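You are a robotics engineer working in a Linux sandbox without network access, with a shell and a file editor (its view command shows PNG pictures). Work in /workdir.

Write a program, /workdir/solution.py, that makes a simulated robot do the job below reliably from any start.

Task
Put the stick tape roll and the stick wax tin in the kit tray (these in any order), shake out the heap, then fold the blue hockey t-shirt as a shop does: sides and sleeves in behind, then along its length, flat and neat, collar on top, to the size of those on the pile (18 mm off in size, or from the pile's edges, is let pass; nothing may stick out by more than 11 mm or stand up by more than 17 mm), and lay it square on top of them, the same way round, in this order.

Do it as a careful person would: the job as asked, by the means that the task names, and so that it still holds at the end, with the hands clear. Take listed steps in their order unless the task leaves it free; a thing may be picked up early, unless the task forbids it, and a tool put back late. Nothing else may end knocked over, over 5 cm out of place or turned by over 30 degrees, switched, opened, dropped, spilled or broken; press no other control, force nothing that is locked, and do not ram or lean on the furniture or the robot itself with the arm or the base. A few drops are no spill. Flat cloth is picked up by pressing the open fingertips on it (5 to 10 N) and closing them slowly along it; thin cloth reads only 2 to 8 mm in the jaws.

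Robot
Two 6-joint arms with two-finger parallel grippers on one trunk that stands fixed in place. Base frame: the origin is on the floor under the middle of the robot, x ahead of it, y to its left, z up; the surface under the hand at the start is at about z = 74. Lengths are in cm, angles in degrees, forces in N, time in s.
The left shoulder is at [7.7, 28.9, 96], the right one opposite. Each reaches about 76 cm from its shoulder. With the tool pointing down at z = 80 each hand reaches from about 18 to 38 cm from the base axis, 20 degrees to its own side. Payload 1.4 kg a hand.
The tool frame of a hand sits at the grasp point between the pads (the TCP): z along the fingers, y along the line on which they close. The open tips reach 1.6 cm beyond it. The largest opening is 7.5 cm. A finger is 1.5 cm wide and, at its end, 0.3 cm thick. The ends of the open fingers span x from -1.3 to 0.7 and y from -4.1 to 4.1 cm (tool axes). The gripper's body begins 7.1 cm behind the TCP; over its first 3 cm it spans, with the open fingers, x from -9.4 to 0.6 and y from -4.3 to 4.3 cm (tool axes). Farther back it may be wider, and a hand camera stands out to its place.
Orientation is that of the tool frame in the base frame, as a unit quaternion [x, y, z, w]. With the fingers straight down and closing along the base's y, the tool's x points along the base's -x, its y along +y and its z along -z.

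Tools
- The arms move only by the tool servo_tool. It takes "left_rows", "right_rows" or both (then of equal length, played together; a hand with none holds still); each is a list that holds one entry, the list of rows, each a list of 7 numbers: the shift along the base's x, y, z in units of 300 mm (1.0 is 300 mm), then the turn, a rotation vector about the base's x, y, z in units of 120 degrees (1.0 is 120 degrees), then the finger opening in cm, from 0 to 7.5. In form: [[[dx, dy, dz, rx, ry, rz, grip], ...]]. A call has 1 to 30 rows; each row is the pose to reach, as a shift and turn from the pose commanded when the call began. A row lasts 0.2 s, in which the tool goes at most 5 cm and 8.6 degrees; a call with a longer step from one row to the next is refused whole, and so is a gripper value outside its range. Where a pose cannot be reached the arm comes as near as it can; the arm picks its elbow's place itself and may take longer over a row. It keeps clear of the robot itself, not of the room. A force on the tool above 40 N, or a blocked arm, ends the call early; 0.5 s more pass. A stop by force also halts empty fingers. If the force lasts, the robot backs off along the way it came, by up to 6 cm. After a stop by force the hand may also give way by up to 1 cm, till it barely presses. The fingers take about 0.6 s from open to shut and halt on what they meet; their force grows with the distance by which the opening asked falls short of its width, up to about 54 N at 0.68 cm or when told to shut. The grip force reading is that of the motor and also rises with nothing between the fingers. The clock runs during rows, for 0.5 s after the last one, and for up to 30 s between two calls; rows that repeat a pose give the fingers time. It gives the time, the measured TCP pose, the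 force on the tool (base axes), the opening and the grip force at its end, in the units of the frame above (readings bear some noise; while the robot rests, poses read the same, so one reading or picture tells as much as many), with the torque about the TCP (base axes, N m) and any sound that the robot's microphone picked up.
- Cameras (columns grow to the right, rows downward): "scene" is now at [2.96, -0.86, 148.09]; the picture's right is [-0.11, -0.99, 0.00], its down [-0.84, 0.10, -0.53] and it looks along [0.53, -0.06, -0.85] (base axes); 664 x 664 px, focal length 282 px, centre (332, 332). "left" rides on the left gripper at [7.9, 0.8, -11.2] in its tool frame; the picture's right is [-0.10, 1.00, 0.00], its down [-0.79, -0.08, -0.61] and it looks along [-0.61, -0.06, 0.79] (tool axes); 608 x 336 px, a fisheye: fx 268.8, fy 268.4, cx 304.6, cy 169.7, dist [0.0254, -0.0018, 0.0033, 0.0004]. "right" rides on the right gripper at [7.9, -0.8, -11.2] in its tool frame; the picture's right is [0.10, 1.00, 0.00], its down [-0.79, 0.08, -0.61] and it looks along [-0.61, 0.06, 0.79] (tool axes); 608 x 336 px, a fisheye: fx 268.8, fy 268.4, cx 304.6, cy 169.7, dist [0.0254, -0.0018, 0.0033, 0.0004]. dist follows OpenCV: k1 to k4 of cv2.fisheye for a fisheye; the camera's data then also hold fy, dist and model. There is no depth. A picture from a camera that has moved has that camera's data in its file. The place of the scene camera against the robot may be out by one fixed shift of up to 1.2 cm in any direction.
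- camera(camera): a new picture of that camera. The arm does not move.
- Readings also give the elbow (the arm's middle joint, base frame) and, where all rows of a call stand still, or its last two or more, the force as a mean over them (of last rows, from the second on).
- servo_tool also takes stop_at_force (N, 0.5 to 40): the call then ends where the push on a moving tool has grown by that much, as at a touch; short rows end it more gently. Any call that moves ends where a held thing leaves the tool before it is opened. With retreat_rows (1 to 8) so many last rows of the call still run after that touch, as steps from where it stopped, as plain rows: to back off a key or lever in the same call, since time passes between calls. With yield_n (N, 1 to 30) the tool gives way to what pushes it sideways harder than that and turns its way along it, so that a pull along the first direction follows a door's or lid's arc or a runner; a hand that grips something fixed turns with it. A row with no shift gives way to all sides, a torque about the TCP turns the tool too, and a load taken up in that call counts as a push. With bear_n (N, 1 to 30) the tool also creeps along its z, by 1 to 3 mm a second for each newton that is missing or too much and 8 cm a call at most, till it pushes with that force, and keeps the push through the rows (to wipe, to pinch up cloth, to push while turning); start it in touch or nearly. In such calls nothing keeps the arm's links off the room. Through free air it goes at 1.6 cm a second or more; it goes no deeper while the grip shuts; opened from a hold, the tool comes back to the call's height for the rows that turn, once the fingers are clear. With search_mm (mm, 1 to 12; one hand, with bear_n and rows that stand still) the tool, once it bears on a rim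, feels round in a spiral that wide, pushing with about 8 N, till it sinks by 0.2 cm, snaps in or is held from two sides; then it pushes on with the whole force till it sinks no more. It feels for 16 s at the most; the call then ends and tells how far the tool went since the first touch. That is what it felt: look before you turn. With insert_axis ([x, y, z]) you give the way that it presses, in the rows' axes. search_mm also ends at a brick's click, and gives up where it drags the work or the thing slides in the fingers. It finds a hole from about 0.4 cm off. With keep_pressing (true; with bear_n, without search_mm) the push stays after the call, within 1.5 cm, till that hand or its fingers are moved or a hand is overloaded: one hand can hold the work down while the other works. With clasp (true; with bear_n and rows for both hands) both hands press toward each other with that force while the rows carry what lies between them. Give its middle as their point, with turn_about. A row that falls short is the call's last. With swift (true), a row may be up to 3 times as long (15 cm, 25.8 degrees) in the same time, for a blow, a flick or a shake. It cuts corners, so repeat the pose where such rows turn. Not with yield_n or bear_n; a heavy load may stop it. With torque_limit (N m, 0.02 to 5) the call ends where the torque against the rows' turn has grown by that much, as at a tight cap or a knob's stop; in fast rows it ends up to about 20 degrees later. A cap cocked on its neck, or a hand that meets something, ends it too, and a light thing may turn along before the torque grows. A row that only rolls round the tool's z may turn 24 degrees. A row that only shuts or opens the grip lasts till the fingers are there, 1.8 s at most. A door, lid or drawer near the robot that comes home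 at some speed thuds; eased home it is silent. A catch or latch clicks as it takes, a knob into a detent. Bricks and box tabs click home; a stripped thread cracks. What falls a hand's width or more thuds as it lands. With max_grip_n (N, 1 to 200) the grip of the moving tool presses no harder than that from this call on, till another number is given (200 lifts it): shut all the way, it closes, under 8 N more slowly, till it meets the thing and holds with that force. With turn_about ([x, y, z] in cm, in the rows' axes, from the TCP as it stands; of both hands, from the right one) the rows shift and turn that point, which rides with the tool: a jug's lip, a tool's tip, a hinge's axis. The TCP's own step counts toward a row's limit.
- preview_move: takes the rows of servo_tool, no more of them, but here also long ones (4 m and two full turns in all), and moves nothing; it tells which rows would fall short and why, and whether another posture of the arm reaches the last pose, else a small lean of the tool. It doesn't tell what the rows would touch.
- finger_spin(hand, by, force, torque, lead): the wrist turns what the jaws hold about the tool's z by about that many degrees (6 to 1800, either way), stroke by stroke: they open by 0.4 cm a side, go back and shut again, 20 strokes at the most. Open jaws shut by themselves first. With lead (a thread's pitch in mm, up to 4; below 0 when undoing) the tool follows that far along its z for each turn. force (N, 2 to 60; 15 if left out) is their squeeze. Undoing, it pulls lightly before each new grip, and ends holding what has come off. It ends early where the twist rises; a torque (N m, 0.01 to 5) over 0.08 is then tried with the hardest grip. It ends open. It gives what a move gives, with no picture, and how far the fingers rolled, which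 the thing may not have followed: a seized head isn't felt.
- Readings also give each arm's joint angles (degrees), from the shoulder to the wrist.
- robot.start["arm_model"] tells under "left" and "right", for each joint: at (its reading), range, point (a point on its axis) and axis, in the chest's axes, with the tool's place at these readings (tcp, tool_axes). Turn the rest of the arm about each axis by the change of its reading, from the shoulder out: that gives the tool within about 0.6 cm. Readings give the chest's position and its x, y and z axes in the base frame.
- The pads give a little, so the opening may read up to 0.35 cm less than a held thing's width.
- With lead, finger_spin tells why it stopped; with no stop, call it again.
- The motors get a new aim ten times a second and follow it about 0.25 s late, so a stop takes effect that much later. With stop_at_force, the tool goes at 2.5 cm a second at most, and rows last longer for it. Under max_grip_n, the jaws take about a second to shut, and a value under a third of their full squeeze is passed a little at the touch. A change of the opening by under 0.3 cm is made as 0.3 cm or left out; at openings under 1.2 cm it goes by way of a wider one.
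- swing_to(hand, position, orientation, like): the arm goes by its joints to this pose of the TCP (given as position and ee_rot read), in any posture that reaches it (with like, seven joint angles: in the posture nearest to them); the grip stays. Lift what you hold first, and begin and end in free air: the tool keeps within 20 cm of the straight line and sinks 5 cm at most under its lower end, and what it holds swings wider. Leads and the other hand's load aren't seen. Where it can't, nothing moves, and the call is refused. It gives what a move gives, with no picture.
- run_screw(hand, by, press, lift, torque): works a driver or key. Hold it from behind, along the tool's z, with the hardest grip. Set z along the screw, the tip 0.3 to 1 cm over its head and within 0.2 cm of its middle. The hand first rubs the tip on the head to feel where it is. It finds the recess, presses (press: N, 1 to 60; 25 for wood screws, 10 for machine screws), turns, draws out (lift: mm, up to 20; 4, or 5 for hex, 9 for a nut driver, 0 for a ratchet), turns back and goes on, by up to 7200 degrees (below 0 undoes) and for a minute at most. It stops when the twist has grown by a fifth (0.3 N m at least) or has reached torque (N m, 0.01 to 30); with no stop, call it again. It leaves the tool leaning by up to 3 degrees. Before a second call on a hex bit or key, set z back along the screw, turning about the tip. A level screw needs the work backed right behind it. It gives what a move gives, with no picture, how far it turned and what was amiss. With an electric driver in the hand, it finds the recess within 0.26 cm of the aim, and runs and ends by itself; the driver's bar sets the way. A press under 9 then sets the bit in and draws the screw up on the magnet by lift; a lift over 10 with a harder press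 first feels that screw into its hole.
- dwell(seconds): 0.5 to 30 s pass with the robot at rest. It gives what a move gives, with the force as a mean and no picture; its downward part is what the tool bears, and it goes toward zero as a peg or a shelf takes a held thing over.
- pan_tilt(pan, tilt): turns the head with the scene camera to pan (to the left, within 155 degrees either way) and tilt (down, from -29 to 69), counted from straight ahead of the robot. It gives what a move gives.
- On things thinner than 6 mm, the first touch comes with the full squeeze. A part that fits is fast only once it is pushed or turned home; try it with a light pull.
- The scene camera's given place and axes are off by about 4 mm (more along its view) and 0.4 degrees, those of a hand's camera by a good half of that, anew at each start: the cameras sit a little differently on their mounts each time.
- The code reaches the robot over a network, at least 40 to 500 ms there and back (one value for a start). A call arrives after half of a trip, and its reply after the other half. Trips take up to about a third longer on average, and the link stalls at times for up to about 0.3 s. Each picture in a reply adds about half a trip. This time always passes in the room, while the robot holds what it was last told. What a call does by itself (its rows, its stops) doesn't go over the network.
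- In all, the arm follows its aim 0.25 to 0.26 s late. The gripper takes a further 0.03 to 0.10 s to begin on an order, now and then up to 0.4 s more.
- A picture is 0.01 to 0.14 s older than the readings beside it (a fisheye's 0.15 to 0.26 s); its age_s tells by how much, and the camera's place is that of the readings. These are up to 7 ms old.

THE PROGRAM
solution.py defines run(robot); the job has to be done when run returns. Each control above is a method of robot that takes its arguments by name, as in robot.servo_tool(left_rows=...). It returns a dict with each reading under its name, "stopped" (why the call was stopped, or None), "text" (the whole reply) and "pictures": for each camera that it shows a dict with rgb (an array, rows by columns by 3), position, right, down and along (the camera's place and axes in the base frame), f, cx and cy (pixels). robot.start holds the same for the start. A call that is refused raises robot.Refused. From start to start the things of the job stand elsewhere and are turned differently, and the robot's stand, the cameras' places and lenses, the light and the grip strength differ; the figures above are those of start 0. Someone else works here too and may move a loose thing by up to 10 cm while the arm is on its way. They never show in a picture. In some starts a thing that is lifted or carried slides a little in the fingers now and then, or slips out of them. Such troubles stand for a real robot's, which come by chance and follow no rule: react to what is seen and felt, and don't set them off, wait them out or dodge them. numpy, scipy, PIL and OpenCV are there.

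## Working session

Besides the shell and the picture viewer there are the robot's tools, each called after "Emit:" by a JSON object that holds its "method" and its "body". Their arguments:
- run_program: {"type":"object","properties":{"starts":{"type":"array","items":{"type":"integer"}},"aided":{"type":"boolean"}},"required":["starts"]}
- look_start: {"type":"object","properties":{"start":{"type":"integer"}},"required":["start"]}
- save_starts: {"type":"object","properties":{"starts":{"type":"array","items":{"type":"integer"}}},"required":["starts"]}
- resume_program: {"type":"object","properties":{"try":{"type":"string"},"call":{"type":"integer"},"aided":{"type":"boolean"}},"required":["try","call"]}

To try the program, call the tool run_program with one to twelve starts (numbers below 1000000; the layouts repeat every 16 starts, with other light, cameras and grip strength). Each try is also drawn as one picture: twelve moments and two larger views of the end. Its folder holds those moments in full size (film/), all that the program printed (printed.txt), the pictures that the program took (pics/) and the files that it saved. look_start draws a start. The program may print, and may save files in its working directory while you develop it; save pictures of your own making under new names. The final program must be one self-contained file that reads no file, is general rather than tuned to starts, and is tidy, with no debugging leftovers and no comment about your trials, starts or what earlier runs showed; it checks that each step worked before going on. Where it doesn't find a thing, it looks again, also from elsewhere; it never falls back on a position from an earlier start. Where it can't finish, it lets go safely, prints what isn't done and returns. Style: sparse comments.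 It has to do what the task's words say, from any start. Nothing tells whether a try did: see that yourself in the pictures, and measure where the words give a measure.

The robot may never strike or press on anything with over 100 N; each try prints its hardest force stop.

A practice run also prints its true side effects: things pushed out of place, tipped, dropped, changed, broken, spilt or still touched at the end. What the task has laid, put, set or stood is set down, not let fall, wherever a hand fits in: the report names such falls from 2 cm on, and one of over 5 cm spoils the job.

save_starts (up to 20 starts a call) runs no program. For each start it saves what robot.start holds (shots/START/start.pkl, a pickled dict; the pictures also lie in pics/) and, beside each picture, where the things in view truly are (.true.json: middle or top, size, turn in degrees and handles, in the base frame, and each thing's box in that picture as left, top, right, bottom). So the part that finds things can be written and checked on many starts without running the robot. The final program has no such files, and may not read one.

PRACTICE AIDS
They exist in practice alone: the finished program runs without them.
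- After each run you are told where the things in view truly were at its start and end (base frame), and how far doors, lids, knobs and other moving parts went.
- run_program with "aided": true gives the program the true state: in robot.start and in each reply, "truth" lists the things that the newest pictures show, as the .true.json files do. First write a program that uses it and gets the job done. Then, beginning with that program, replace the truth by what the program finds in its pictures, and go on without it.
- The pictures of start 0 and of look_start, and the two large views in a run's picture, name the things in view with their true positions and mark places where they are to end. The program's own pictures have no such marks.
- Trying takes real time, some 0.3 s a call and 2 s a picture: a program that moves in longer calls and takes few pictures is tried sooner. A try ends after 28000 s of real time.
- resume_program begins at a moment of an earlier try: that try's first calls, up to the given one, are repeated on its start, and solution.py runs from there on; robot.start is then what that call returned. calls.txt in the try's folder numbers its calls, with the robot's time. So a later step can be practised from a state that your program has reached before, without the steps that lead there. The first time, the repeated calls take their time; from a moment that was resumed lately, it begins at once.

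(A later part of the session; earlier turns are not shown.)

```bash
cd /workdir/dev; cat heap.py
```

```text
# ---------------------------------------------------------------- shaking out

MIDLINE = -2.0
SLEEVES = (1, 2)


def shake(A, hands):
    A.play({h: [(A.cmd[h][0] - 9 * k * UP, A.cmd[h][1], 0) for k in (1, 1, 0, 0, 1, 1, 0, 0, 0, 0)] for h in hands}, swift=True)
    check_hold(A, hands)


def rising(start, top):
    return [xyz((start + top) / 2, 0.25 * start[2] + 0.75 * top[2]), top]


def draw_out(A, hand, height=14):
    """Lifts the t-shirt in one hand, shakes it, and trails it over the table toward that hand's own side."""
    top = np.array([max(A.edge + 12, 37), -17 * SIDE[hand], TABLE + 60])
    end = top + (-1, SIDE[hand] * (50 - 0.5 * (height - 14)), height - 60)
    A.park(OTHER[hand])
    carry(A, {hand: (rising(A.tip(hand), top), tool(radial(hand, top)))}, 4.5)
    shake(A, [hand])
    carry(A, {hand: (rising(top, end), tool(radial(hand, end)))}, 4.0)


def take_corner(A, hand, mask, corner, opening=3.4, thick=0.6):
    inward = inward_at(mask, corner)
    return pinch(A, hand, corner + (1.0 + 0.4 * opening) * inward, heading(inward), inward, mask, opening, thick, slack=90)


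def reaches(A, hand, mask, corner):
    p = corner + 2.4 * inward_at(mask, corner)
    return p[0] > A.edge + 1 and not crowding((A.tray, A.pile), p, 3) and stance(A, hand, p, radial(hand, p), 30)[1] is not None


def take_tail(A, hand):
    """The end that the other hand has trailed is the corner of the t-shirt farthest from its hold."""
    mask, hold = A.scene().cloth(), A.felt_tip(OTHER[hand])[:2]
    corners = sorted(corners_of(mask), key=lambda p: -norm(p - hold))
    tail = next((p for p in corners[:3] if norm(p - hold) > 15 and reaches(A, hand, mask, p)), None)
    facts(A, 'streak'); log('  tail', hand, tail, np.array(corners[:3]).ravel())  # DEV
    if tail is None:
        raise Trouble('no corner has come out')
    take_corner(A, hand, mask, tail)


def abreast(span, way, twist=0):
    """Paths for hands that stay span apart. way: (x, height)."""
    return {h: ([np.array([x, MIDLINE + s * span / 2, TABLE + z]) for x, z in way], tool(s * twist)) for h, s in SIDE.items()}


def stretch(A):
    """Raises the t-shirt between the hands, draws it taut and shakes it. Returns the hands' distance."""
    place = [(50, 44)]
    least = min(44, norm(A.felt_tip('left') - A.felt_tip('right')) - 1)
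    carry(A, {h: (rising(A.tip(h), p), R) for h, ((p,), R) in abreast(least, place).items()}, 4.0)
    A.glide(abreast(62, place), 1.0, stop_at_force=9)
    span = float(norm(A.felt_tip('left') - A.felt_tip('right')))
    log('TAUT', span, bool(A.last['stopped']), A.width('left'), A.width('right'))  # DEV
    carry(A, abreast(span - 4, place))
    shake(A, SIDE)
    facts(A, 'taut', True)  # DEV
    return span


def hang_anew(A, hand, height=22):
    """One hand keeps its hold, and the other takes the corner that then hangs lowest. Returns that other hand."""
    set_down(A, [h for h in SIDE if h != hand and holds(A, h)], 44)
    draw_out(A, hand, height)
    take_tail(A, OTHER[hand])
    return OTHER[hand]


def take_two_corners(A, mask):
    """Lifts the heap by its rim, and works from there to one corner and on to another."""
    centre = GRID[mask].mean(0)
    rim = sorted([*corners_of(mask), *to_base(max(contours(mask), key=len)[::20, 0])], key=lambda p: -norm(p - centre))
    hand, p = next(((h, p) for p in rim for h in sorted(SIDE, key=lambda h: stretch_to(h, p)) if reaches(A, h, mask, p)), (None, None))
    if hand is None:
        raise Trouble('the t-shirt is out of reach')
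    take_corner(A, hand, mask, p, 4.5, 1.5)
    hang_anew(A, hand, 14)
    set_down(A, [hand], 6)
    return hang_anew(A, OTHER[hand])


def shift_for(hand, p):
    """How far the t-shirt has to be drawn toward the hand's side for it to reach p."""
    return next((d for d in range(0, 30, 2) if stretch_to(hand, p + [-0.25 * d, SIDE[hand] * d]) < 62), 30)


def next_corner(A, view):
    """The hand that is to change its hold, the place of its next corner, and whether the print is up if that is the second sleeve.

    Held by a sleeve and the opposite hem corner, the t-shirt shows its other sleeve, and which side is up."""
    mask = view.cloth()
    printed = print_area(view, mask) > 8
    misfit, held, corners = fit_halves(mask, view.plan('seen', TABLE + 0.6), *(A.felt_tip(h)[:2] - A.offset[h] for h in SIDE))
    facts(A, 'across'); log('ACROSS misfit', misfit, 'print', print_area(view, mask), 'held', np.ravel(held), [(p.round().tolist(), round(float(c), 1)) for p, c in corners], 'hands', *(A.felt_tip(h)[:2] - A.offset[h] for h in SIDE))  # DEV
    options = []
    if misfit < 2.4:
        at = {h: next((k for k in range(4) if norm(CORNERS[k] - p) < 7), None) for h, p in zip(SIDE, held)}
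        if None not in at.values() and abs(at['left'] - at['right']) == 2:
            hand = next(h for h in SIDE if (at[h] in SLEEVES) == printed)
            return hand, next(corners[k][0] for k in SLEEVES if k not in at.values()), 'print' if printed else 'back'
        for hand, kept in zip(SIDE, held[::-1]):
            for k, (p, clear) in enumerate(corners):
                j, shift = at[OTHER[hand]], shift_for(hand, p)
                if clear > 2.5 and k not in at.values() and shift <= 22:
                    worth = 0 if j is None else 100 + 10 * (k not in SLEEVES) if abs(j - k) == 2 else 50
                    options.append((worth + norm(CORNERS[k] - kept) / 10 - 0.3 * shift + 0.3 * min(clear, 10), hand, p))
    if options:
        worth, hand, p = max(options, key=lambda o: o[0])
        return hand, p, 'diagonal' if worth > 80 else 'corner'
    p = max(corners_of(mask), key=lambda p: p[0])
    return min(SIDE, key=lambda h: stretch_to(h, p)), p, 'corner'


def change_hold(A, hand, p):
    """The hand lets go and takes the corner at p."""
    shift = min(shift_for(hand, p), 22)
    move = np.array([max(-0.25 * shift, 23 - A.tip(hand)[0]), SIDE[hand] * shift, 0])
    if shift:
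        nudge(A, {h: move for h in SIDE}, 3.0)
    set_down(A, [hand])
    A.park(hand)
    mask, p = A.scene().cloth(), p + 0.7 * move[:2]
    options = [q for q in corners_of(mask)[:7] if reaches(A, hand, mask, q)]
    facts(A, 'change'); log('CHANGE', hand, 'shift', shift, p, np.ravel(options))  # DEV
    if not options:
        raise Trouble('no corner has come out')
    take_corner(A, hand, mask, min(enumerate(options), key=lambda o: norm(o[1] - p) + 0.7 * o[0])[1], 3.0, 0.4)


def lay_doubled(A, hand):
    """Changes holds till the t-shirt lies doubled with the back of its yoke up. Returns the yoke's frame."""
    x = max(A.edge + 3, 30)
    for _ in range(10):
        span, prospect = stretch(A), None
        if span > 43:
            carry(A, abreast(span - 2, [(72, 42), (70, 34), (x + 6, 8), (x, 3.5)]), 4.0)
            hand, p, prospect = next_corner(A, A.scene())
            log('CHOICE', hand, p, prospect)  # DEV
            if prospect == 'back':
                return free_yoke(A, OTHER[hand], p)
            change_hold(A, hand, p)
        if prospect != 'diagonal':
            hand = hang_anew(A, hand)
    raise Trouble('the shoulders do not come out')


def free_yoke(A, hand, far_tip):
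    """The hand draws its sleeve off the shoulder, and both let go."""
    s = SIDE[hand]
    nudge(A, {hand: np.array([-7.0, s * 1.0, 1.0]), OTHER[hand]: np.array([-2.0, s * 1.0, 0])}, 2.5)
    let_go(A, {h: (0, 0) for h in SIDE}, 4.0)
    A.park()
    return Frame(Frame(far_tip, s * 40)(-38.6, s * 27.4), s * 40)


def spread(A, view, mask, F):
    """Shakes the t-shirt by its shoulders, hangs it over the table's edge, and draws it up onto its print."""
    holds_at = {h: F(43.8, s * 14.6) for h, s in SIDE.items()}
    for h in sorted(SIDE, key=lambda h: holds_at[h][0]):
        pinch(A, h, holds_at[h], F.yaw, -dirv(F.yaw + SIDE[h] * 27), mask, 3.0, 0.4, 0.08, yoke=F)
        log('HELD', h, F.local(A.felt_tip(h)[:2] - A.offset[h]), yaw_of(A.cmd[h][1]) - F.yaw)  # DEV
    G, x = Frame((max(A.edge - 2, 22.5), MIDLINE), 0), max(A.edge - 5, 21)
    span, end = 28.2, G.o[0] + 44.5
    for twist in (42, 70):
        carry(A, {h: (rising(A.tip(h), p), R) for h, ((p,), R) in abreast(span, [(44, 50)], twist).items()}, 4.5)
        shake(A, SIDE)
        facts(A, 'hung', True)  # DEV
        carry(A, abreast(span, [(x + 2, 48), (x, 42), (x, 18.5), (A.edge + 6, 3.5)], twist), 4.5)
        carry(A, abreast(span, [(end, 2.3)], 42), 3.0)
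        mask = A.scene().cloth(0.4)
        G = fit_body(mask, G, ~overhang(A))[0]
        shown = min(sleeve_end(mask, G, s)[1] for s in SIDE.values())
        facts(A, 'laid'); state(A, 'left', 'laid'); state(A, 'right', 'laid'); log('LAID', twist, G.o, G.yaw, [sleeve_end(mask, G, s)[1] for s in SIDE.values()])  # DEV
        if shown > 2.0:
            break
    COUNT['laid'] = COUNT.get('laid', 0) + 1  # DEV
    if shown > 3.0:
        carry(A, abreast(span, [(end, 6.5), (end - 1.5, 2.3), (end, 2.1)], 42), 1.5)
        facts(A, 'hopped', True)  # DEV
    let_go(A, {h: (1.5, 0) for h in SIDE})
    return G


def draw_apart(A, F, places):
    """Draws the two held points to their places on the open t-shirt."""
    ends = {h: F(a, SIDE[h] * (b + 0.5), A.floor[h] + 1.8) + xyz(A.offset[h], 0) for h, (a, b) in places.items()}
    nudge(A, {h: to_height(A, h, 1.8) for h in SIDE})
    A.glide({h: ([ends[h]], A.cmd[h][1]) for h in SIDE}, 1.0, stop_at_force=16)
    facts(A, 'apart', True); state(A, 'left', 'apart'); state(A, 'right', 'apart')  # DEV
    let_go(A, {h: 2.0 * s * F.v for h, s in SIDE.items()})
    return F


def tug_sleeves(A, view, mask, F):
    for h, s in SIDE.items():
        take_corner(A, h, mask, sleeve_end(mask, F, s)[0], 2.8, 0.4)
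    return draw_apart(A, F, {h: (37.6, 25.4) for h in SIDE})


def tug_hem(A, view, mask, F):
    places = {}
    for h, s in SIDE.items():
        H = fit_part(mask, F, (6, s * 18))
        pinch(A, h, hem_hold(A, H, s), F.yaw + s * 25, 0.2 * F.u - 0.8 * s * F.v, mask, slack=50)
        places[h] = np.abs(H.local(A.felt_tip(h)[:2] - A.offset[h]))
    return draw_apart(A, F, places)


def lay_again(A, view, mask, F):
    """Takes the t-shirt, which lies open but not flat, by a sleeve and the opposite hem corner."""
    if clear_tray(A):
        return F
    hand = max(SIDE, key=lambda h: sleeve_end(mask, F, SIDE[h])[1])
    s = SIDE[hand]
    take_corner(A, hand, mask, sleeve_end(mask, F, s)[0], 3.0, 0.4)
    pinch(A, OTHER[hand], hem_hold(A, fit_part(mask, F, (6, -s * 18)), -s), F.yaw - s * 25, 0.2 * F.u + 0.8 * s * F.v, mask, slack=50)
    return lay_doubled(A, hand)


def shake_out(A, view, mask, _):
    if clear_tray(A):
        return None
    return lay_doubled(A, take_two_corners(A, mask))


def recover(A):
    """Gets whatever the hands still hold back onto the table."""
    holding = [h for h in SIDE if holds(A, h)]
    empty = [h for h in SIDE if h not in holding]
    if any(A.felt_tip(h)[2] > TABLE + 15 or A.felt_tip(h)[0] < A.edge for h in holding):
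        empty, holding = empty + holding[1:], holding[:1]
        A.play({h: [(*A.cmd[h], 4.0)] * 2 for h in empty})
        try:
            draw_out(A, holding[0])
        except Trouble:
            pass
    set_down(A, holding)
    A.play({h: [(*A.cmd[h], 4.0)] for h in SIDE})
```

```bash
cd /workdir/dev; cat moves.py tow.py
```

```text
# ---------------------------------------------------------------- handling cloth

HOVER = 2.8
TRUNK = 17.0
PITCHES = (0, 6, -6, 12, -12, 18, -18, 24, 29, 33, 37, 40, 43)


def can_stand(A, hand, p, R, spare=0.0):
    """Whether the fingertips can come down at p, and spare cm farther out."""
    at = xyz(p + A.offset[hand], TABLE) - TIP * R[:, 2]
    camera = at + R @ CAMERA
    if camera[0] < TRUNK or A.tray and camera[2] < TABLE + 7 and distance_to_box(A.tray, TRAY, camera) < 3.5:
        return False
    return all(margin(hand, at + d, R) >= 2.5 for d in (xyz(spare * dirv(radial(hand, at)), 0), HOVER * UP - [1.4, 0, 0]))


def stance(A, hand, points, yaw, slack=40):
    """Cost and tool axes for the fingertips to stand level at the points, closing across the line of yaw or nearly."""
    points, found = np.reshape(points, (-1, 2)), [(math.inf, None)]
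    for off in range(-slack, slack + 1, 10):
        for facing in (yaw + off, yaw + off + 180):
            turned = abs(wrap(facing - radial(hand, points.mean(0))))
            for pitch, spare in ((pitch, spare) for spare in (2.0, 0.7) for pitch in PITCHES if turned < 112):
                R = tool(facing, pitch)
                if all(can_stand(A, hand, p, R, spare) for p in points):
                    gap = min(gap_between(**{**A.cmd, hand: (xyz(p + A.offset[hand], TABLE) - TIP * R[:, 2], R)}) for p in points)
                    cost = abs(off) * min(1, 45 / slack) ** 2 + 0.8 * abs(pitch) + 0.1 * turned - 15 * spare + 20 * max(3 - gap, 0)
                    found.append((cost, R))
                    break
    return min(found, key=lambda f: f[0])


def pitch_of(R):
    return math.degrees(math.asin(R[:2, 2] @ dirv(yaw_of(R))))


def sight(A, hand, p, mask, height, trust, yoke=None):
    """Learns how far from the scene camera's places the hand finds the cloth, trusting the distance in part.

    Along the straight top of a shoulder, with yoke as the t-shirt's frame, only the seam tells the place."""
    view, s = A.close_up(hand), SIDE[hand]
    shift, misfit = shift_of_outline(view, mask, p, A.offset[hand], height + A.floor[hand])
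    if yoke:
        along = dirv(yoke.yaw - s * 63)
        shift = shift + along * (along @ (A.offset[hand] - shift))
        seam = find_seam(view, Frame(yoke.o + shift, yoke.yaw), s, height + A.floor[hand])
        log('  seam', seam)  # DEV
        shift = shift + along * (seam or 0)
    facing = dirv(yaw_of(A.cmd[hand][1]))
    log('  outline', hand, 'at', p, 'was', A.offset[hand], 'now', shift, 'misfit', misfit, 'pitch', pitch_of(A.cmd[hand][1]), 'yaw', heading(facing))  # DEV
    found = misfit < 0.9 and norm(shift) < 6
    if found:
        A.offset[hand] = shift + facing * (facing @ (A.offset[hand] - shift)) * (1 - trust)
    return found


def touch(A, hand, p, R, opening, mask=None, thick=0.3, force=6, tilt=0, yoke=None):
    """Sets the open fingertips on the cloth at p, the hand's camera correcting the place. Returns where they are."""
    if R is None:
        raise Trouble('the cloth is out of reach')
    base = PILE_TOP if A.pile and distance_to_box(A.pile, PILE, p) < 1 else 0.0
    over = xyz(p + A.offset[hand], TABLE + base + thick + HOVER) - TIP * R[:, 2]
    if norm(over - A.cmd[hand][0]) < 6:
        A.move(hand, over, R, opening, n=2)
    else:
        A.travel({hand: (over, R, opening)}, clear=TABLE + 10 + base + 2 * thick)
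    if mask is not None and not sight(A, hand, p, mask, base + thick, np.interp(pitch_of(R), (10, 40), (1, 0.35)), yoke) and thick < 0.5:
        raise Trouble('the t-shirt is not where it was')
    steeper = (tool(yaw_of(R), pitch) for pitch in np.arange(pitch_of(R), 47, 2))
    R = rot(xyz(dirv(yaw_of(R)), 0), tilt) @ next((R2 for R2 in steeper if can_stand(A, hand, p, R2, 1.2)), R)
    aim = xyz(p + A.offset[hand] - 1.8 * R[:2, 2], TABLE + base + A.floor[hand] + 0.6)
    low = A.tip(hand) + aim - A.felt_tip(hand) - TIP * R[:, 2]
    before = A.last[hand + '_ft_force'][2]
    for again in (False, True):
        rows = A.line(hand, A.cmd[hand][0] + (2.0 + thick) * UP) if again else []
        A.play({hand: rows + [(low + lift * UP, R, opening) for lift in (1.2 + thick, 0.6, 0)]})
        for _ in range(3):
            A.play({hand: [A.now(hand)] * 4}, bear_n=force)
            if A.last[hand + '_ft_force'][2] - before > 0.4 * force:
                break
        A.floor[hand] = float(np.clip(A.felt_tip(hand)[2] - TABLE - base - 0.2, -0.3, 1.2))
        if mask is None or thick > 1.3 or not sight(A, hand, p, mask, base + thick, 0.8, yoke):
            return p
        miss = p + A.offset[hand] - A.felt_tip(hand)[:2]
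        state(A, hand, 'touch'); log('    miss', miss, 'along, across', Frame((0, 0), yaw_of(R)).local(miss))  # DEV
        if again or norm(miss) < 0.9:
            return p - miss
        low = low + xyz(miss, 0)


def holds(A, hand):
    return A.grip[hand] == 0 and 0.03 < A.width(hand) < 2.5


def pinch(A, hand, p, yaw, inward, mask, opening=2.8, thick=0.3, least=0.15, slack=40, yoke=None):
    """Pinches the cloth at p; after a miss, farther in, wider and tilted. Returns the point that the inner finger took."""
    usual = A.offset[hand]
    for force, tilt, enough in ((6, 0, least), (8, 5, least), (8, -5, least / 2), (10, 0, 0)):
        R = stance(A, hand, p, yaw, slack)[1]
        taken = touch(A, hand, p, R, opening, mask, thick, force, tilt, yoke)
        at, R = A.cmd[hand]
        openings = [*np.arange(opening - 0.6, 1.25, -0.6), 0, 0]
        A.play({hand: [(at + 0.02 * (-1) ** i * UP, R, g) for i, g in enumerate(openings)]}, bear_n=force)
        state(A, hand, 'shut')  # DEV
        at = A.cmd[hand][0]
        for lift in (0.0, 0.5, 1.0):
            if A.width(hand) > 0.03 and (A.last[hand + '_grasp_force'] < 30 or A.width(hand) > 1.5):
                A.move(hand, at + lift * UP, grip=0, n=3)
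                state(A, hand, 'wait')  # DEV
        state(A, hand, 'closed' if holds(A, hand) and A.width(hand) >= enough else f'MISS{tilt}')  # DEV
        if holds(A, hand) and A.width(hand) >= enough:
            A.offset[hand] = (A.offset[hand] + usual) / 2
            return taken + R[:2, 1] * np.sign(R[:2, 1] @ inward) * opening / 2
        A.move(hand, grip=opening)
        p, opening = p + inward, min(opening + 0.4, 7.5)
    raise Trouble('the cloth does not come up in the fingers')


def make_way(A, hand, shift=(0, 0)):
    """Raises what the hand holds a little and leans the wrist out of the other arm's way."""
    p, R = A.cmd[hand]
    A.move(hand, *giving_way(hand, p + xyz(shift, 2.0), tool(yaw_of(R)), 28), n=3)


def check_hold(A, hands):
    if not all(holds(A, h) for h in hands):
        raise Trouble('the cloth has slipped from the fingers')


def carry(A, paths, step=3.5, **options):
    for _ in range(3):
        whole = A.glide(paths, step, **options)
        check_hold(A, paths)
        if whole or max(norm(A.felt_tip(h) - points[-1]) for h, (points, _) in paths.items()) < 3.5:
            return
        if 'force' in str(A.last['stopped']):
            break
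        paths = {h: ([p for p in points if norm(p - points[-1]) <= norm(A.tip(h) - points[-1])], R) for h, (points, R) in paths.items()}
    raise Trouble('the move with the cloth was cut short')


def nudge(A, shifts, step=1.5):
    carry(A, {h: ([A.tip(h) + shift], A.cmd[h][1]) for h, shift in shifts.items()}, step)


def to_height(A, hand, height):
    return UP * (TABLE + A.floor[hand] + height - A.felt_tip(hand)[2])


def let_go(A, onward, opening=2.5):
    """Opens, strokes on along the given shifts to uncurl the cloth's end, and lifts."""
    rows = {}
    for h, shift in onward.items():
        tip, R = A.tip(h), A.cmd[h][1]
        way = [tip + xyz(shift, 0) * k + UP * z for k, z in ((0.5, 0.1), (1, 0.4), (1.2, 3), (1.2, 7))]
        rows[h] = [(*A.cmd[h], opening)] + [(*tip_pose(h, p, R, 1.0), opening) for p in way]
    A.play(kept_apart(rows) if len(rows) == 2 else rows)


def set_down(A, hands, height=3.0):
    if hands:
        A.glide({h: ([A.tip(h) + UP * min(to_height(A, h, height)[2], -0.1)], A.cmd[h][1]) for h in hands})
        let_go(A, {h: (0, 0) for h in hands}, 4.0)


def slide(A, start, end):
    """Presses on the folded cloth at start and draws it over the table."""
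    options = {h: stance(A, h, [start, *through([start, end], n=3)], heading(end - start), 30) for h in SIDE}
    hand = min(options, key=lambda h: options[h][0])
    touch(A, hand, start, options[hand][1], 7.0, force=4)
    at, R = A.cmd[hand]
    A.play({hand: [(at + xyz(p - start, 0), R, 7.0) for p in through([start, end + 1.5 * unit(end - start)], 1.8)]}, bear_n=4)
    state(A, hand, 'slid'); log('    wanted', end + A.offset[hand])  # DEV
    A.play({hand: [(*tip_pose(hand, A.tip(hand) + z * UP, A.cmd[hand][1], 1.0), 7.0) for z in (2, 6)]})


# ---------------------------------------------------------------- onto the pile

STACKED = object()
GYRATION = 77.0


def towing_path(A, start, goal, trail):
    """The hand's places and headings that take the point trailing it from start to goal, each (point, heading)."""
    t = np.linspace(0, 1, 41)
    distance = norm(goal[0] - start[0])

    def roll(q):
        headings = np.interp(t, np.linspace(0, 1, 9), [start[1], *q[1:], goal[1]])
        steps = dirv((headings[1:] + headings[:-1]) / 2) * q[0] / 40
        points = start[0] + np.r_[[[0, 0]], np.cumsum(steps, 0)]
        return points + trail * dirv(headings), headings, points

    def residuals(q):
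        hand, headings, points = roll(q)
        late = 1 + 2 * np.clip(1.5 - (1 - t[1:]) * distance / 16, 0, 1)
        return np.r_[6 * (points[-1] - goal[0]), 2 * beyond(stretch_to('right', hand), 70), 0.15 * (q[0] - distance),
                     0.06 * late * np.diff(headings), beyond(min(A.edge + 8, start[0][0]), points[:, 0])]

    bearing = goal[1] + wrap(heading(goal[0] - start[0]) - goal[1])
    guess = np.interp(np.arange(1, 8), (0, 3, 5, 8), (start[1], bearing, bearing, goal[1]))
    bounds = ([0, *(guess - 30 - 2 * distance)], [1.6 * distance + 5, *(guess + 30 + 2 * distance)])
    return roll(least_squares(residuals, [distance, *guess], bounds=bounds).x)


def drape(A, points):
    return PILE_TOP * np.clip(1.15 - distance_to_box(A.pile, PILE, points) / 8, 0, 1)


def take_fold(A, view, F, held):
    """Pinches all layers at the point held of the packet's fold."""
    mask = view.cloth(1.2 + float(drape(A, F(*held))))
    pinch(A, 'right', F(*held), F.yaw + 90, -0.3 * dirv(F.yaw + heading(held)), mask, 4.6, 1.2, 0.3, slack=20)


def measure_packet(A, view, mask, F):
    A.park('right', angle=85)
    view = A.scene()
    A.pile = find_pile(view) or A.pile
    mask = view.cloth(1.2)
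    F, length, sides = oblong(GRID[mask], F.yaw)
    A.packet = (Frame(F(length / 2, 0), F.yaw), np.array([length, np.median(np.diff(sides))]))
    facts(A, 'packet'); log('PACKET', F.o, F.yaw, A.packet[1], 'print', print_area(view, mask, 2.0), 'pile', A.pile.o, A.pile.yaw, '\n', sides.T)  # DEV
    return stack(A, view, mask, A.packet[0])


def stack(A, view, mask, F):
    """Tows the folded t-shirt by a corner at its fold, so that it swings round and comes to lie on the pile."""
    pile, size = A.pile, A.packet[1]
    goal = Frame(pile(-0.4, 0), pile.yaw + 1.6)
    held = (1.7, 3.0) - size / 2
    reach, slant = norm(held), heading(held)
    trail = reach + GYRATION / reach

    def trailing(P, lead=0.0):
        return P(*held) - trail * dirv(P.yaw + slant - lead), P.yaw + slant - lead

    def cost(back):
        P = Frame(F(-back, 0), F.yaw)
        hand, headings, _ = towing_path(A, trailing(P), trailing(goal, 3.5), trail)
        swept = [box_corners(Frame(p - reach * dirv(a), a - slant), size, [0]) for p, a in zip(hand[:20], headings)]
        hit = beyond(2.0, distance_to_box(A.tray, TRAY, np.concatenate(swept)).min()) if A.tray else 0
        return strain('right', P(*held), 0, P.yaw + slant) + 6 * hit + 0.2 * back + 6 * (back > 0) + crowding((A.tray, pile), P(*held), 8)

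    back = min((0, *range(6, 40, 4)), key=cost) if abs(wrap(F.yaw - 180)) < 40 else 0
    log('back', back, [round(cost(b)) for b in (0, *range(6, 40, 4))])  # DEV
    if back:
        A.packet = None
        slide(A, F(-2, 0), F(-2 - back, 0))
        return F
    take_fold(A, view, F, held)
    twist = wrap(yaw_of(A.cmd['right'][1]) - F.yaw - slant)

    def ground(points):
        return np.maximum(drape(A, points), A.felt_tip('right')[2] - TABLE - 1.2 - 0.4 * norm(points - F(*held)))

    for stop in (32, 15, 7, 0):
        hand, headings, points = towing_path(A, trailing(F), trailing(goal, 3.5), trail)
        left = np.linspace(1, 0, len(points)) * norm(np.diff(points, axis=0)).sum()
        n = max(int((left >= stop).sum()), 2)
        hand += A.tip('right')[:2] - hand[0]
        hand = base_of('right') + (hand - base_of('right')) * np.minimum(1, 71 / stretch_to('right', hand))[:, None]
        lift = np.clip(np.maximum((14 - distance_to_box(pile, PILE, hand)) / 9, (stretch_to('right', hand) - 56) / 10), 0, 1)
        z = TABLE + A.floor['right'] + 1.8 + lift * np.interp(left, (3, 14), (PILE_TOP, 5.5))
        way = through(np.c_[hand, z, headings / 20][:n], 3.0)
        A.play({'right': [(*tip_pose('right', p[:3], facing_within('right', p, 20 * p[3] + twist), 3), 0) for p in way]})
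        check_hold(A, ['right'])
        F = guess = Frame(points[n - 1] + (trail - reach) * dirv(headings[n - 1]), headings[n - 1] - slant)
        seen, cover = fit_packet(A.scene(), guess, size, ground)
        F = seen if cover > 0.6 and abs(seen.yaw - guess.yaw) < 35 else guess
        A.packet = (F, size)
        facts(A, 'tow'); state(A, 'right', 'tow'); log('TOW', stop, 'guess', goal.local(guess.o), guess.yaw - goal.yaw, 'seen', goal.local(F.o), F.yaw - goal.yaw, 'cover', cover)  # DEV
    for _ in range(2):
        along, across = Frame(F.o, F.yaw + slant).local(goal.o)
        share = (trail - reach) / trail
        swing = (across * share + math.radians(goal.yaw - F.yaw) * trail * 0.35) / (share ** 2 + 0.35)
        shift = Frame((0, 0), F.yaw + slant)(np.clip(along, 0, 3.0), 0.8 * swing)
        if norm(shift) < 0.6 or cover < 0.6:
            break
        nudge(A, {'right': xyz(shift * min(1, 4 / norm(shift)), 0)})
        F, cover = fit_packet(A.scene(), F, size, ground)
        log('TRIM', shift, 'seen', goal.local(F.o), F.yaw - goal.yaw, 'cover', cover)  # DEV
    let_go(A, {'right': (0, 0)}, 3.5)
    A.park('right', angle=85)
    return F


def corner_errors(F, goal, size):
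    """For each corner of the packet at F, the way to its place at goal, in F's axes."""
    corners = np.array([(1, 1), (1, -1), (-1, -1), (-1, 1)]) * size / 2
    return corners, F.local(goal(*corners.T)) - corners


def best_tug(A, F, size):
    """Where to pinch the fold and how to move that point, and the error that would be left."""
    corners, errors = corner_errors(F, Frame(A.pile.o, A.pile.yaw + 1.6), size)
    options = [(9.0, None, None)]
    for b in np.linspace(-1, 1, 7) * (size[1] / 2 - 3.0):
        held = np.array([1.7 - size[0] / 2, b])
        if stance(A, 'right', F(*held), F.yaw + 90, 20)[1] is None:
            continue

        def moves(points, pull):
            return pull + (held[0] * pull[1] - held[1] * pull[0]) / GYRATION * points[..., ::-1] * [-1, 1]

        fit = least_squares(lambda f: np.r_[(moves(corners, f) - errors).ravel(), 6 * beyond(-f @ unit(held), 0)], [0.0, 0.0])
        options.append((float(np.abs(moves(corners, fit.x) - errors).max()), held, moves(held, fit.x)))
    return min(options, key=lambda o: o[0])


def square_up(A, view, mask, F):
    """Tugs at the fold of the t-shirt on the pile where that brings its edges nearer to the pile's."""
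    size = A.packet[1]
    error = np.abs(corner_errors(F, Frame(A.pile.o, A.pile.yaw + 1.6), size)[1]).max()
    left, held, move = best_tug(A, F, size)
    facts(A, 'end'); log('END', A.pile.local(F.o), F.yaw - A.pile.yaw - 1.6, 'error', error, 'tug', left, held, move)  # DEV
    if error < OPT.get('square', 1.3) or left > error - 0.5:
        r = radial('right', A.pile.o); side_view(A, A.pile.o, [r], 19, 4.0, 'pile'); side_view(A, A.pile.o, [r - 70, r - 60, r - 50, r - 40], 19, 4.0, 'pile2')  # DEV
        return STACKED
    take_fold(A, view, F, held)
    move = Frame((0, 0), F.yaw)(*(move + 0.5 * unit(held)))
    raised = A.tip('right') + to_height(A, 'right', PILE_TOP + 1.5)
    carry(A, {'right': ([raised, raised + xyz(move, 0)], A.cmd['right'][1])}, 1.2)
    facts(A, 'tug', True)  # DEV
    let_go(A, {'right': (0, 0)}, 3.5)
    A.park('right', angle=85)
    return F
```

```bash
cd /workdir/dev; cat vis.py
```

```text
# ---------------------------------------------------------------- seeing

RES = 0.25
BOX = (8.0, 100.0, -110.0, 60.0)
GRID = np.stack(np.broadcast_arrays(np.arange(BOX[1], BOX[0], -RES)[:, None], np.arange(BOX[3], BOX[2], -RES)[None, :]), -1)
RING = dirv(np.arange(0, 360, 15))
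FINGER = ((1.7, (-1.4, 0.6), (-0.25, 0.5)), (-4.5, (-5.5, 0.7), (-0.3, 2.2)), (-7.1, (-7.0, 0.7), (-0.3, 2.2)))


def to_cell(p):
    p = np.asarray(p, float)
    return np.stack([(BOX[3] - p[..., 1]) / RES, (BOX[1] - p[..., 0]) / RES], -1)


def to_base(c):
    c = np.asarray(c, float)
    return np.stack([BOX[1] - c[..., 1] * RES, BOX[3] - c[..., 0] * RES], -1)


def sample(img, uv, border=0):
    uv = np.asarray(uv, np.float32)
    flat = uv.reshape(-1, uv.shape[-2], 2)
    out = cv2.remap(img.astype(np.float32), flat[..., 0].copy(), flat[..., 1].copy(), cv2.INTER_LINEAR, borderValue=border)
    return out.reshape(uv.shape[:-1] + img.shape[2:])


def disc(r):
    return cv2.getStructuringElement(cv2.MORPH_ELLIPSE, (2 * r + 1, 2 * r + 1))


def grown(mask, r):
    return (cv2.dilate if r > 0 else cv2.erode)(mask.astype(np.uint8), disc(abs(r))) > 0


def closed(mask, r):
    return grown(grown(mask, r), -r)


def opened(mask, r):
    return grown(grown(mask, -r), r)


def blobs(mask):
    n, labels, stats, _ = cv2.connectedComponentsWithStats(mask.astype(np.uint8))
    return [labels == i for i in sorted(range(1, n), key=lambda i: -stats[i, 4])[:12]]


def contours(mask):
    return cv2.findContours(mask.astype(np.uint8), cv2.RETR_EXTERNAL, cv2.CHAIN_APPROX_NONE)[0]


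def filled(mask):
    return cv2.drawContours(np.zeros(mask.shape, np.uint8), contours(mask), -1, 1, -1) > 0


def area(mask):
    return float(mask.sum()) * RES ** 2


def outside_by(mask):
    """Distance of each cell from the mask's outline in cm, below 0 within it."""
    far = [cv2.distanceTransform(m.astype(np.uint8), cv2.DIST_L2, 5) for m in (~mask, mask)]
    return (far[0] - far[1] + mask - 0.5) * RES


class View:
    """A picture, its colours taken relative to the table's and sorted into the things of the job."""

    def __init__(self, pic, arms=None, fingers=None, white=None):
        self.pic = pic
        img = cv2.GaussianBlur(pic['rgb'].astype(np.float32), (0, 0), 0.7)
        hidden = self.behind_fingers(*fingers) if fingers else self.behind_arms(arms or {})
        top = sample(img * ~hidden[..., None], self.pixel(xyz(GRID[60:280:4, ::4], TABLE))).reshape(-1, 3)
        pale = top[(top.min(1) > 0.62 * top.max(1)) & (top.max(1) > 70)]
        if len(pale) > 60:
            white = np.median(pale[pale.sum(1) >= np.percentile(pale.sum(1), 40)], axis=0)
        self.white = np.full(3, 180.0) if white is None else white
        self.colour = img / self.white.astype(np.float32)
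        r, g, b = np.moveaxis(self.colour, -1, 0)
        hi, lo = self.colour.max(-1), self.colour.min(-1)
        self.masks = {
            'blue': (b > 1.5 * r + 0.02) & (b > 1.27 * g),
            'teal': (g > 1.08 * r + 0.06) & (b < 1.2 * g) & (b > 0.7 * g) & ~hidden,
            'yellow': (b < 0.55 * g) & (g > 0.62 * r) & (r > 0.45),
            'red': (r > 1.7 * g + 0.03) & (r > 1.7 * b),
            'dark': (hi < 0.45) & (b < 1.35 * r + 0.02) & (r < 1.7 * g + 0.03) & ~hidden,
            'pale': (lo > 0.55) & (lo > 0.78 * hi) & ~hidden,
            'seen': ~hidden}
        if fingers:
            self.masks['seen'] &= ~grown(opened(self.masks['dark'], 6), 4)

    def pixel(self, P):
        pic = self.pic
        x, y, z = ((np.asarray(P, float) - pic['position']) @ pic[axis] for axis in ('right', 'down', 'along'))
        scale = 1 / np.maximum(z, 1.0)
        if pic.get('model') == 'fisheye':
            r = np.maximum(np.hypot(x, y), 1e-9)
            t = np.arctan2(r, z)
            scale = t * (1 + sum(k * t ** (2 * i + 2) for i, k in enumerate(pic['dist']))) / r
        return np.stack([pic['cx'] + pic['f'] * x * scale, pic['cy'] + pic.get('fy', pic['f']) * y * scale], -1) - 0.5

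    def covered(self, corners):
        out = np.zeros(self.pic['rgb'].shape[:2], np.uint8)
        return cv2.fillConvexPoly(out, cv2.convexHull(np.round(self.pixel(corners)).astype(np.int32)), 1) > 0

    def behind_arms(self, arms):
        out = np.zeros(self.pic['rgb'].shape[:2], bool)
        for hand, pose in arms.items():
            balls = []
            for centre, r in zip(skeleton(hand, *pose), np.minimum(GIRTH, 5.0) + 1.0):
                across = unit(np.cross(centre - self.pic['position'], self.pic['down']))
                balls.append(centre + r * RING @ [across, unit(np.cross(centre - self.pic['position'], across))])
            for i, j in ((0, 1), (1, 4), (10, 4), (4, 5), (5, 6), (6, 8), (6, 9)):
                out |= self.covered(np.concatenate([balls[i], balls[j]]))
        return out

    def behind_fingers(self, p, R, opening):
        body = [(x, y, z) for x, z in ((-9.4, -6.8), (0.8, -6.8), (0.8, -12.0)) for y in np.linspace(-5, 5, 7)]
        out = self.covered(p + np.array(body) @ R.T)
        for s in (-1, 1):
            finger = [(x, s * (opening / 2 + t), z) for z, xs, ts in FINGER for x in xs for t in ts]
            out |= self.covered(p + np.array(finger) @ R.T)
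        v, u = np.indices(out.shape)
        return out | (np.hypot(u - self.pic['cx'], v - self.pic['cy']) > 1.08 * self.pic['f'])

    def plan(self, name, z=TABLE):
        """A mask seen from above, for things at the height z."""
        return sample(self.masks[name], self.pixel(xyz(GRID, z))) > 0.5

    def cloth(self, height=0.6):
        parts = blobs(opened(self.plan('blue', TABLE + height), 1))
        if not parts or area(parts[0]) < 30:
            raise Trouble('the blue t-shirt is not in view')
        return filled(parts[0])

    def fit_solid(self, inside, shape, start, spread, outside=None):
        """Moves a convex solid, shape(parameters) -> corners, till its silhouette covers the inside pixels best."""
        gain = inside.astype(np.float32) - (self.masks['pale'] & ~inside if outside is None else outside)

        def silhouette(q):
            return cv2.convexHull(self.pixel(shape(q)).astype(np.float32))[:, 0]

        def score(q):
            hull = silhouette(q)
            lo = np.clip(np.floor(hull.min(0)).astype(int) - 1, 0, gain.shape[::-1])
            hi = np.clip(np.ceil(hull.max(0)).astype(int) + 2, 0, gain.shape[::-1])
            if min(hi - lo) < 2:
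                return -1e9
            m = np.zeros((hi - lo)[::-1] * 3, np.uint8)
            cv2.fillConvexPoly(m, np.round(((hull - lo) * 3 + 1) * 16).astype(np.int32), 255, shift=4)
            m = cv2.resize(m, None, fx=1 / 3, fy=1 / 3, interpolation=cv2.INTER_AREA)
            return float((m * gain[lo[1]:hi[1], lo[0]:hi[0]]).sum()) / 255

        q, best = climb(score, start, spread)
        return q, best / max(cv2.contourArea(silhouette(q)), 1.0)


ROUND = {'tape roll': ('dark', 5.7), 'wax tin': ('teal', 5.0)}
ROUND_TOP = TABLE + 2.5
TRAY = (18.0, 13.0)
PILE = (23.4, 20.4)
PILE_TOP = 4.1


def box_corners(F, size, heights):
    return np.array([F(a * size[0] / 2, b * size[1] / 2, h) for a in (-1, 1) for b in (-1, 1) for h in heights])


def distance_to_box(F, size, p):
    d = np.abs(F.local(p)) - np.array(size) / 2
    return norm(np.maximum(d, 0)) + np.minimum(d.max(-1), 0)


def find_round(view, name, where):
    colour, size = ROUND[name]
    heights = (ROUND_TOP - 0.8 if colour == 'teal' else TABLE, ROUND_TOP)
    mask = view.plan(colour, ROUND_TOP - 0.6) & where

    def solid(q, extra=0.0):
        return np.concatenate([xyz(q + RING * (size / 2 + extra), z) for z in heights])

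    found = []
    for m in blobs(opened(filled(closed(mask, 4)), 2)):
        if 0.3 < area(m) / (math.pi * size ** 2 / 4) < 4:
            inside = filled(closed(view.masks[colour] & view.covered(solid(GRID[m].mean(0), 3.0)), 3))
            q, cover = view.fit_solid(inside, solid, GRID[m].mean(0), (0.5, 0.5))
            around = inside[view.covered(solid(q, 2.0)) & ~view.covered(solid(q, 0.8))]
            found.append((cover - around.sum() / max(len(around), 1), tuple(q)))
    if found and max(found)[0] > 0.45:
        return np.array(max(found)[1])
    return find_rim(view, where, size / 2) if colour == 'teal' else None


def find_rim(view, where, radius):
    """A tin that lies on its lid shows only an arc of the lid's colour."""
    for part in blobs(view.plan('teal', TABLE + 0.5) & where)[:1]:
        arc = GRID[part]
        start = arc.mean(0) + 0.85 * radius * unit(arc.mean(0) - view.pic['position'][:2])
        q, score = climb(lambda q: -np.abs(norm(arc - q) - radius).mean() - 0.03 * norm(q - start) ** 2, start, (0.5, 0.5))
        if score > -0.45 and area(part) > 0.8:
            return q


def find_tray(view, where, near=None):
    mask = view.plan('yellow', TABLE + 2) & where
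    if near is not None:
        mask &= norm(GRID - near.o) < 24
    parts = [m for m in blobs(mask) if area(m) > 4]
    if sum(map(area, parts)) < 50:
        return None
    c = np.concatenate([GRID[m] for m in parts if norm(GRID[m].mean(0) - GRID[parts[0]].mean(0)) < 16]).mean(0)
    starts = [(*c, a) for a in range(0, 180, 30)] if near is None else [(*near.o, near.yaw), (*c, near.yaw)]
    fits = [view.fit_solid(view.masks['yellow'], lambda q: box_corners(Frame(q, q[2]), TRAY, (0, 3.5)), s, (1.5, 1.5, 8))
            for s in starts]
    q = max(fits, key=lambda f: f[1])[0]
    return Frame(q, q[2])


def find_pile(view):
    """The middle of the top t-shirt, heading toward its collar: the print is widest at that end."""
    parts = blobs(opened(view.plan('red', TABLE + PILE_TOP), 2))
    if not parts or area(filled(parts[0])) < 300:
        return None
    top = filled(parts[0])
    corners = cv2.boxPoints(cv2.minAreaRect(GRID[top].astype(np.float32)))
    axes = [Frame(GRID[top].mean(0), heading(corners[1] - corners[0]) + k) for k in (0, 90, 180, 270)]
    motif = GRID[grown(top, -6) & ~view.plan('red', TABLE + PILE_TOP)]
    if len(motif) < 50:
        return None

    def widening(F):
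        a, b = F.local(motif).T
        return np.corrcoef(a, np.abs(b - b.mean()))[0, 1] + a.mean() / 5

    F = max(axes, key=widening)
    inside = filled(view.masks['red'] & view.covered(box_corners(F, (30, 30), (0, PILE_TOP))))
    q, _ = view.fit_solid(inside, lambda q: box_corners(Frame(q, q[2]), PILE, (PILE_TOP - 1.5, PILE_TOP - 0.4)),
                          (*F.o, F.yaw), (0.6, 0.6, 3))
    return Frame(q, wrap(q[2]))


def find_table(view):
    """x just within the table's front edge, and y of its left end."""
    top, x, y = view.plan('pale') | view.plan('blue'), GRID[:, 0, 0], GRID[0, :, 1]
    edge = x[np.argmax((top[:, np.abs(y + 7) < 20].mean(1) < 0.3) & (x < 40))] + 1.0
    return float(edge), float(y[np.argmax(top[(x > edge + 2) & (x < 80)].mean(0) > 0.4)])


HALF_SHIRT = np.array([(0, 18.25), (29.3, 18.2), (28, 21.8), (38.6, 27.4), (45.2, 14.8), (49.7, 5.7)])
SHIRT = np.concatenate([HALF_SHIRT, [(48.4, 0)], HALF_SHIRT[::-1] * [1, -1]])
MIDDLE = 24.8


def drawn(polygon):
    cells = np.round(to_cell(polygon) * 16).astype(np.int32)
    return cv2.fillPoly(np.zeros(GRID.shape[:2], np.uint8), [cells], 1, shift=4) > 0


def outline_fit(mask, rim, starts, seen=True, stay=0.0):
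    """Lays the points rim, given in a frame, on the mask's outline. Returns that frame and their mean distance."""
    field, middle = np.where(seen, outside_by(mask), 0.4), rim.mean(0)
    starts = [np.array([*F(*middle), F.yaw]) for F in starts]

    def misfit(q):
        return np.abs(sample(field, to_cell(Frame(q, q[2])(*(rim - middle).T)), 9)).mean()

    first = min(starts, key=misfit)
    q, _ = climb(lambda q: -misfit(q) - stay * norm((q - first) * [1, 1, 0.2]) ** 2, first, (1, 1, 4))
    return Frame(Frame(q, q[2])(*-middle), q[2]), float(misfit(q))


def fit_shirt(mask, folded=0, near=None, seen=True):
    """The frame at the middle of the hem, heading toward the collar, and the misfit.

    folded names the side that is turned in: 1 for the left, -1 for the right."""
    rim, centre = through([*SHIRT, SHIRT[0]], 1.0), GRID[mask].mean(0)
    yaws = range(-180, 180, 10) if near is None else near + np.arange(-20, 21, 5)
    return outline_fit(mask, rim[folded * rim[:, 1] < 7], [Frame(Frame(centre, a)(-MIDDLE, 4 * folded), a) for a in yaws], seen)


def fit_part(mask, F, near):
    """The t-shirt's frame as the stretch of its outline round the point near has it."""
    rim = through([*SHIRT, SHIRT[0]], 0.7)
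    return outline_fit(mask, rim[norm(rim - near) < 10], [F], stay=0.01)[0]


def fit_yoke(mask, guess, s, seen=True):
    """The t-shirt's frame as the outline from one shoulder to the far cuff on the side s has it, and the misfit."""
    rim = through([*SHIRT, SHIRT[0]], 0.7)
    rim = rim[(rim[:, 0] > 34) & (s * rim[:, 1] > -15)]
    starts = [Frame(Frame(guess(44 + a, b), guess.yaw + turn)(-44, 0), guess.yaw + turn)
              for a in range(-6, 7, 2) for b in range(-6, 7, 2) for turn in range(-18, 19, 6)]
    return outline_fit(mask, rim, starts, seen)


def fit_body(mask, guess, seen):
    """The t-shirt's frame as its outline has it without the sleeves."""
    rim = through([*SHIRT, SHIRT[0]], 1.0)
    return outline_fit(mask, rim[(rim[:, 0] < 24) | (rim[:, 0] > 47)], [guess], seen)


def sleeve_end(mask, F, s):
    """The point of the sleeve on the side s that is farthest out, and by how much it clears the body."""
    a, b = F.local(GRID[mask]).T
    out = np.argsort(np.where((a > 27) & (a < 45), s * b + 0.15 * a, -99))[-6:]
    return GRID[mask][out].mean(0), float(np.mean(s * b[out]) - np.max(s * b[np.abs(a - 18) < 4], initial=0))


def collar_rise(mask, F):
    """How far the collar stands out beyond the shoulders: next to nothing if the yoke is tucked under."""
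    a, b = F.local(GRID[mask]).T
    return float(np.mean([np.max(a[np.abs(b - 6 * s) < 2.5], initial=0) - np.max(a[np.abs(b - 14 * s) < 0.5], initial=0) for s in (1, -1)]))


def corners_of(mask):
    """Where the outline juts out, the sharpest first."""
    rim = max(contours(mask), key=len)[:, 0]
    share = cv2.GaussianBlur(mask.astype(np.float32), (0, 0), 1.8 / RES)[rim[:, 1], rim[:, 0]]
    rim, found = to_base(rim), []
    for i in np.argsort(share):
        if share[i] < 0.44 and share[i] <= share[norm(rim - rim[i]) < 2].min() and all(norm(rim[i] - p) > 3 for p in found):
            found.append(rim[i])
    return found


def inward_at(mask, p):
    return unit(GRID[mask & (norm(GRID - p) < 5)].mean(0) - p)


def print_area(view, mask, height=0.6):
    return area(grown(mask, -3) & ~view.plan('blue', TABLE + height) & view.plan('seen', TABLE + height))


def oblong(points, yaw):
    """The frame at the middle of the near end, the length, and the two sides' offsets at nine stations."""
    for _ in range(3):
        F = Frame(points.mean(0), yaw)
        a, b = F.local(points).T
        lo, hi = np.percentile(a, [1, 99])
        stations = lo + (hi - lo) * np.linspace(0.1, 0.9, 9)
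        sides = np.array([np.percentile(b[np.argsort(np.abs(a - t))[:300]], [0, 100]) for t in stations])
        slope, mid = np.polyfit(stations, sides.mean(1), 1)
        yaw += math.degrees(math.atan(slope))
    lanes = mid + np.linspace(-0.4, 0.4, 9) * np.median(np.diff(sides))
    lo, hi = np.median([np.percentile(a[np.argsort(np.abs(b - t))[:400]], [0, 100]) for t in lanes], 0)
    return Frame(F(lo, mid), yaw), hi - lo, sides - mid


def cloth_ends(view, starts, way, height, far):
    """How far the cloth goes from each start along the direction way; nan where its outline is not in view."""
    out = np.arange(-4, far, 0.1)
    uv = view.pixel(xyz(starts[:, None] + out[:, None] * way, TABLE + height))
    blue, seen = (sample(view.masks[name], uv) > 0.5 for name in ('blue', 'seen'))
    ends = len(out) - np.argmax(blue[:, ::-1], 1)
    return np.array([out[i] if 5 < i < len(out) - 6 and row[i - 3:i + 6].all() else np.nan for i, row in zip(ends, seen)])


def middling(values, least=2):
    values = values[~np.isnan(values)]
    return float(np.median(values)) if len(values) >= least else None


def fit_packet(view, guess, size, ground):
    """The middle of the folded t-shirt, which lies over the heights ground(points)."""
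    rim = through(np.array([(1, 1), (1, -1), (-1, -1), (-1, 1), (1, 1)]) * np.array(size) / 2, 3.0)

    def solid(q):
        points = Frame(q, q[2])(*rim.T)
        return np.concatenate([xyz(points, TABLE + ground(points) + h) for h in (0.7, 2.4)])

    blue = (opened(view.masks['blue'], 1) & grown(view.covered(solid((*guess.o, guess.yaw))), 20)).astype(np.uint8)
    if not blue.any():
        return guess, 0.0
    hull = cv2.fillConvexPoly(blue, cv2.convexHull(cv2.findNonZero(blue)), 1) > 0
    inside = hull & ~view.masks['red'] | filled(view.masks['blue'])
    outside = ~inside & (view.masks['seen'] | view.masks['red'])
    q, cover = max((view.fit_solid(inside, solid, (*guess.o, guess.yaw + d), (1.5, 1.5, 5), outside) for d in (-12, 0, 12)),
                   key=lambda f: f[1])
    return Frame(q, q[2]), cover


def shift_of_outline(view, mask, at, guess, height):
    """How far the hand's camera sees the cloth's outline near at from where the mask has it, and the misfit."""
    blue = view.plan('blue', TABLE + height)
    rim = GRID[blue & ~grown(blue, -1) & grown(view.plan('seen', TABLE + height), -2) & grown(opened(~blue, 3), 2)]
    rim = rim[norm(rim - at - guess) < 13]
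    if len(rim) < 20:
        return guess, 9.0
    field, weight = outside_by(mask), np.exp(-norm(rim - at - guess) ** 2 / 60)

    def misfit(q):
        moved = Frame(at, q[2])(*((rim - at - q[:2]) * (1 + q[3])).T)
        return float(np.minimum(np.abs(sample(field, to_cell(moved), 9) + RES / 2), 1.5) @ weight / weight.sum())

    def score(q):
        return -misfit(q) - 0.01 * norm(q[:2] - guess) ** 2 - 0.003 * q[2] ** 2 - 10 * q[3] ** 2

    q, _ = max((climb(score, (*(guess + d), 0, 0), (0.5, 0.5, 2, 0.03), 4) for d in (0, *RING[::4] * 1.6)), key=lambda f: f[1])
    return q[:2], misfit(q)


def find_seam(view, F, s, height):
    """How far along the top of the shoulder on the side s, toward the neck, its dark seam is from where F has it."""
    edge = Frame(F(45.2, s * 14.8), F.yaw + 180 + s * 27)
    along, depth = np.arange(-6.0, 6.0, 0.06), np.arange(1.0, 4.6, 0.2)[:, None]
    found = [(0.07, None)]
    for slant in np.arange(0, 0.6, 0.06):
        uv = view.pixel(edge(depth + 0 * along, s * (along - slant * depth - 0.03 * depth ** 2), height))
        shade = np.where(sample(view.masks['blue'] & view.masks['seen'], uv) > 0.9, np.log(sample(view.colour[..., 2], uv) + 0.01), np.nan)
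        dip = np.median(np.nan_to_num(np.minimum(shade[:, :-14], shade[:, 14:]) - shade[:, 7:-7]), 0)
        found.append((dip.max(), along[7 + dip.argmax()]))
    return max(found, key=lambda f: f[0])[1]


CORNERS = SHIRT[[0, 3, -4, -1]]


def fit_halves(mask, seen, left, right):
    """Explains the outline of the t-shirt that lies doubled along the line between two hands.

    Returns the misfit, the two held points of the t-shirt, and for each of its corners the place and how far it lies clear."""
    line, rim, field = Frame(left, heading(right - left)), through([*SHIRT, SHIRT[0]], 1.5), outside_by(mask)
    span = norm(right - left)
    outline = to_base(max(contours(mask), key=len)[::6, 0])
    outline = outline[(line.local(outline)[:, 1] > 5) & (sample(grown(seen, -4), to_cell(outline)) > 0.5)]

    def laid(points, held, slack):
        t, h = Frame(held[0], heading(held[1] - held[0])).local(points).T
        length = norm(held[1] - held[0])
        return line(t + (span - length) / 2 + slack[2], np.maximum(np.abs(h) - np.where(h > 0, *slack[:2]), 0)), h

    def misfit(held, slack):
        points = laid(rim, held, slack)[0]
        stray = np.clip(sample(field, to_cell(points)), 0, 6) * (sample(seen, to_cell(points)) > 0.5)
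        return float(2 * stray.mean() + np.minimum(norm(outline[:, None] - points).min(1), 6).mean())

    def refined(held, slack):
        def cost(q):
            return (misfit(q[:4].reshape(2, 2), q[4:]) + 0.02 * norm(q[:4] - held.ravel()) ** 2
                    + 0.01 * norm(q[4:] - [5, 5, 0]) ** 2)

        q, score = climb(lambda q: -cost(q), [*held.ravel(), *slack], [1] * 7, 2)
        return -score, q[:4].reshape(2, 2), q[4:]

    if len(outline) < 12:
        return 9.0, None, []
    pairs = [np.array([p, q]) for p in rim[rim[:, 1] >= 0] for q in rim if 0 < norm(p - q) - span < 7]
    tried = sorted(((held, (lost, lost, 0)) for held in pairs for lost in (3.5, 7)), key=lambda o: misfit(*o))
    cost, held, slack = min((refined(*o) for o in tried[:12]), key=lambda f: f[0], default=(9.0, None, None))
    if held is None:
        return cost, None, []
    points, sides = laid(rim, held, slack)
    corners = []
    for p, h in zip(*laid(CORNERS, held, slack)):
        other = filled(drawn(points[sides * h < 0])) if (sides * h < 0).sum() > 2 else np.zeros_like(mask)
        corners.append((p, min(float(sample(outside_by(other), to_cell(p[None]))[0]), line.local(p)[1] - 3)))
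    return cost, held, corners
```

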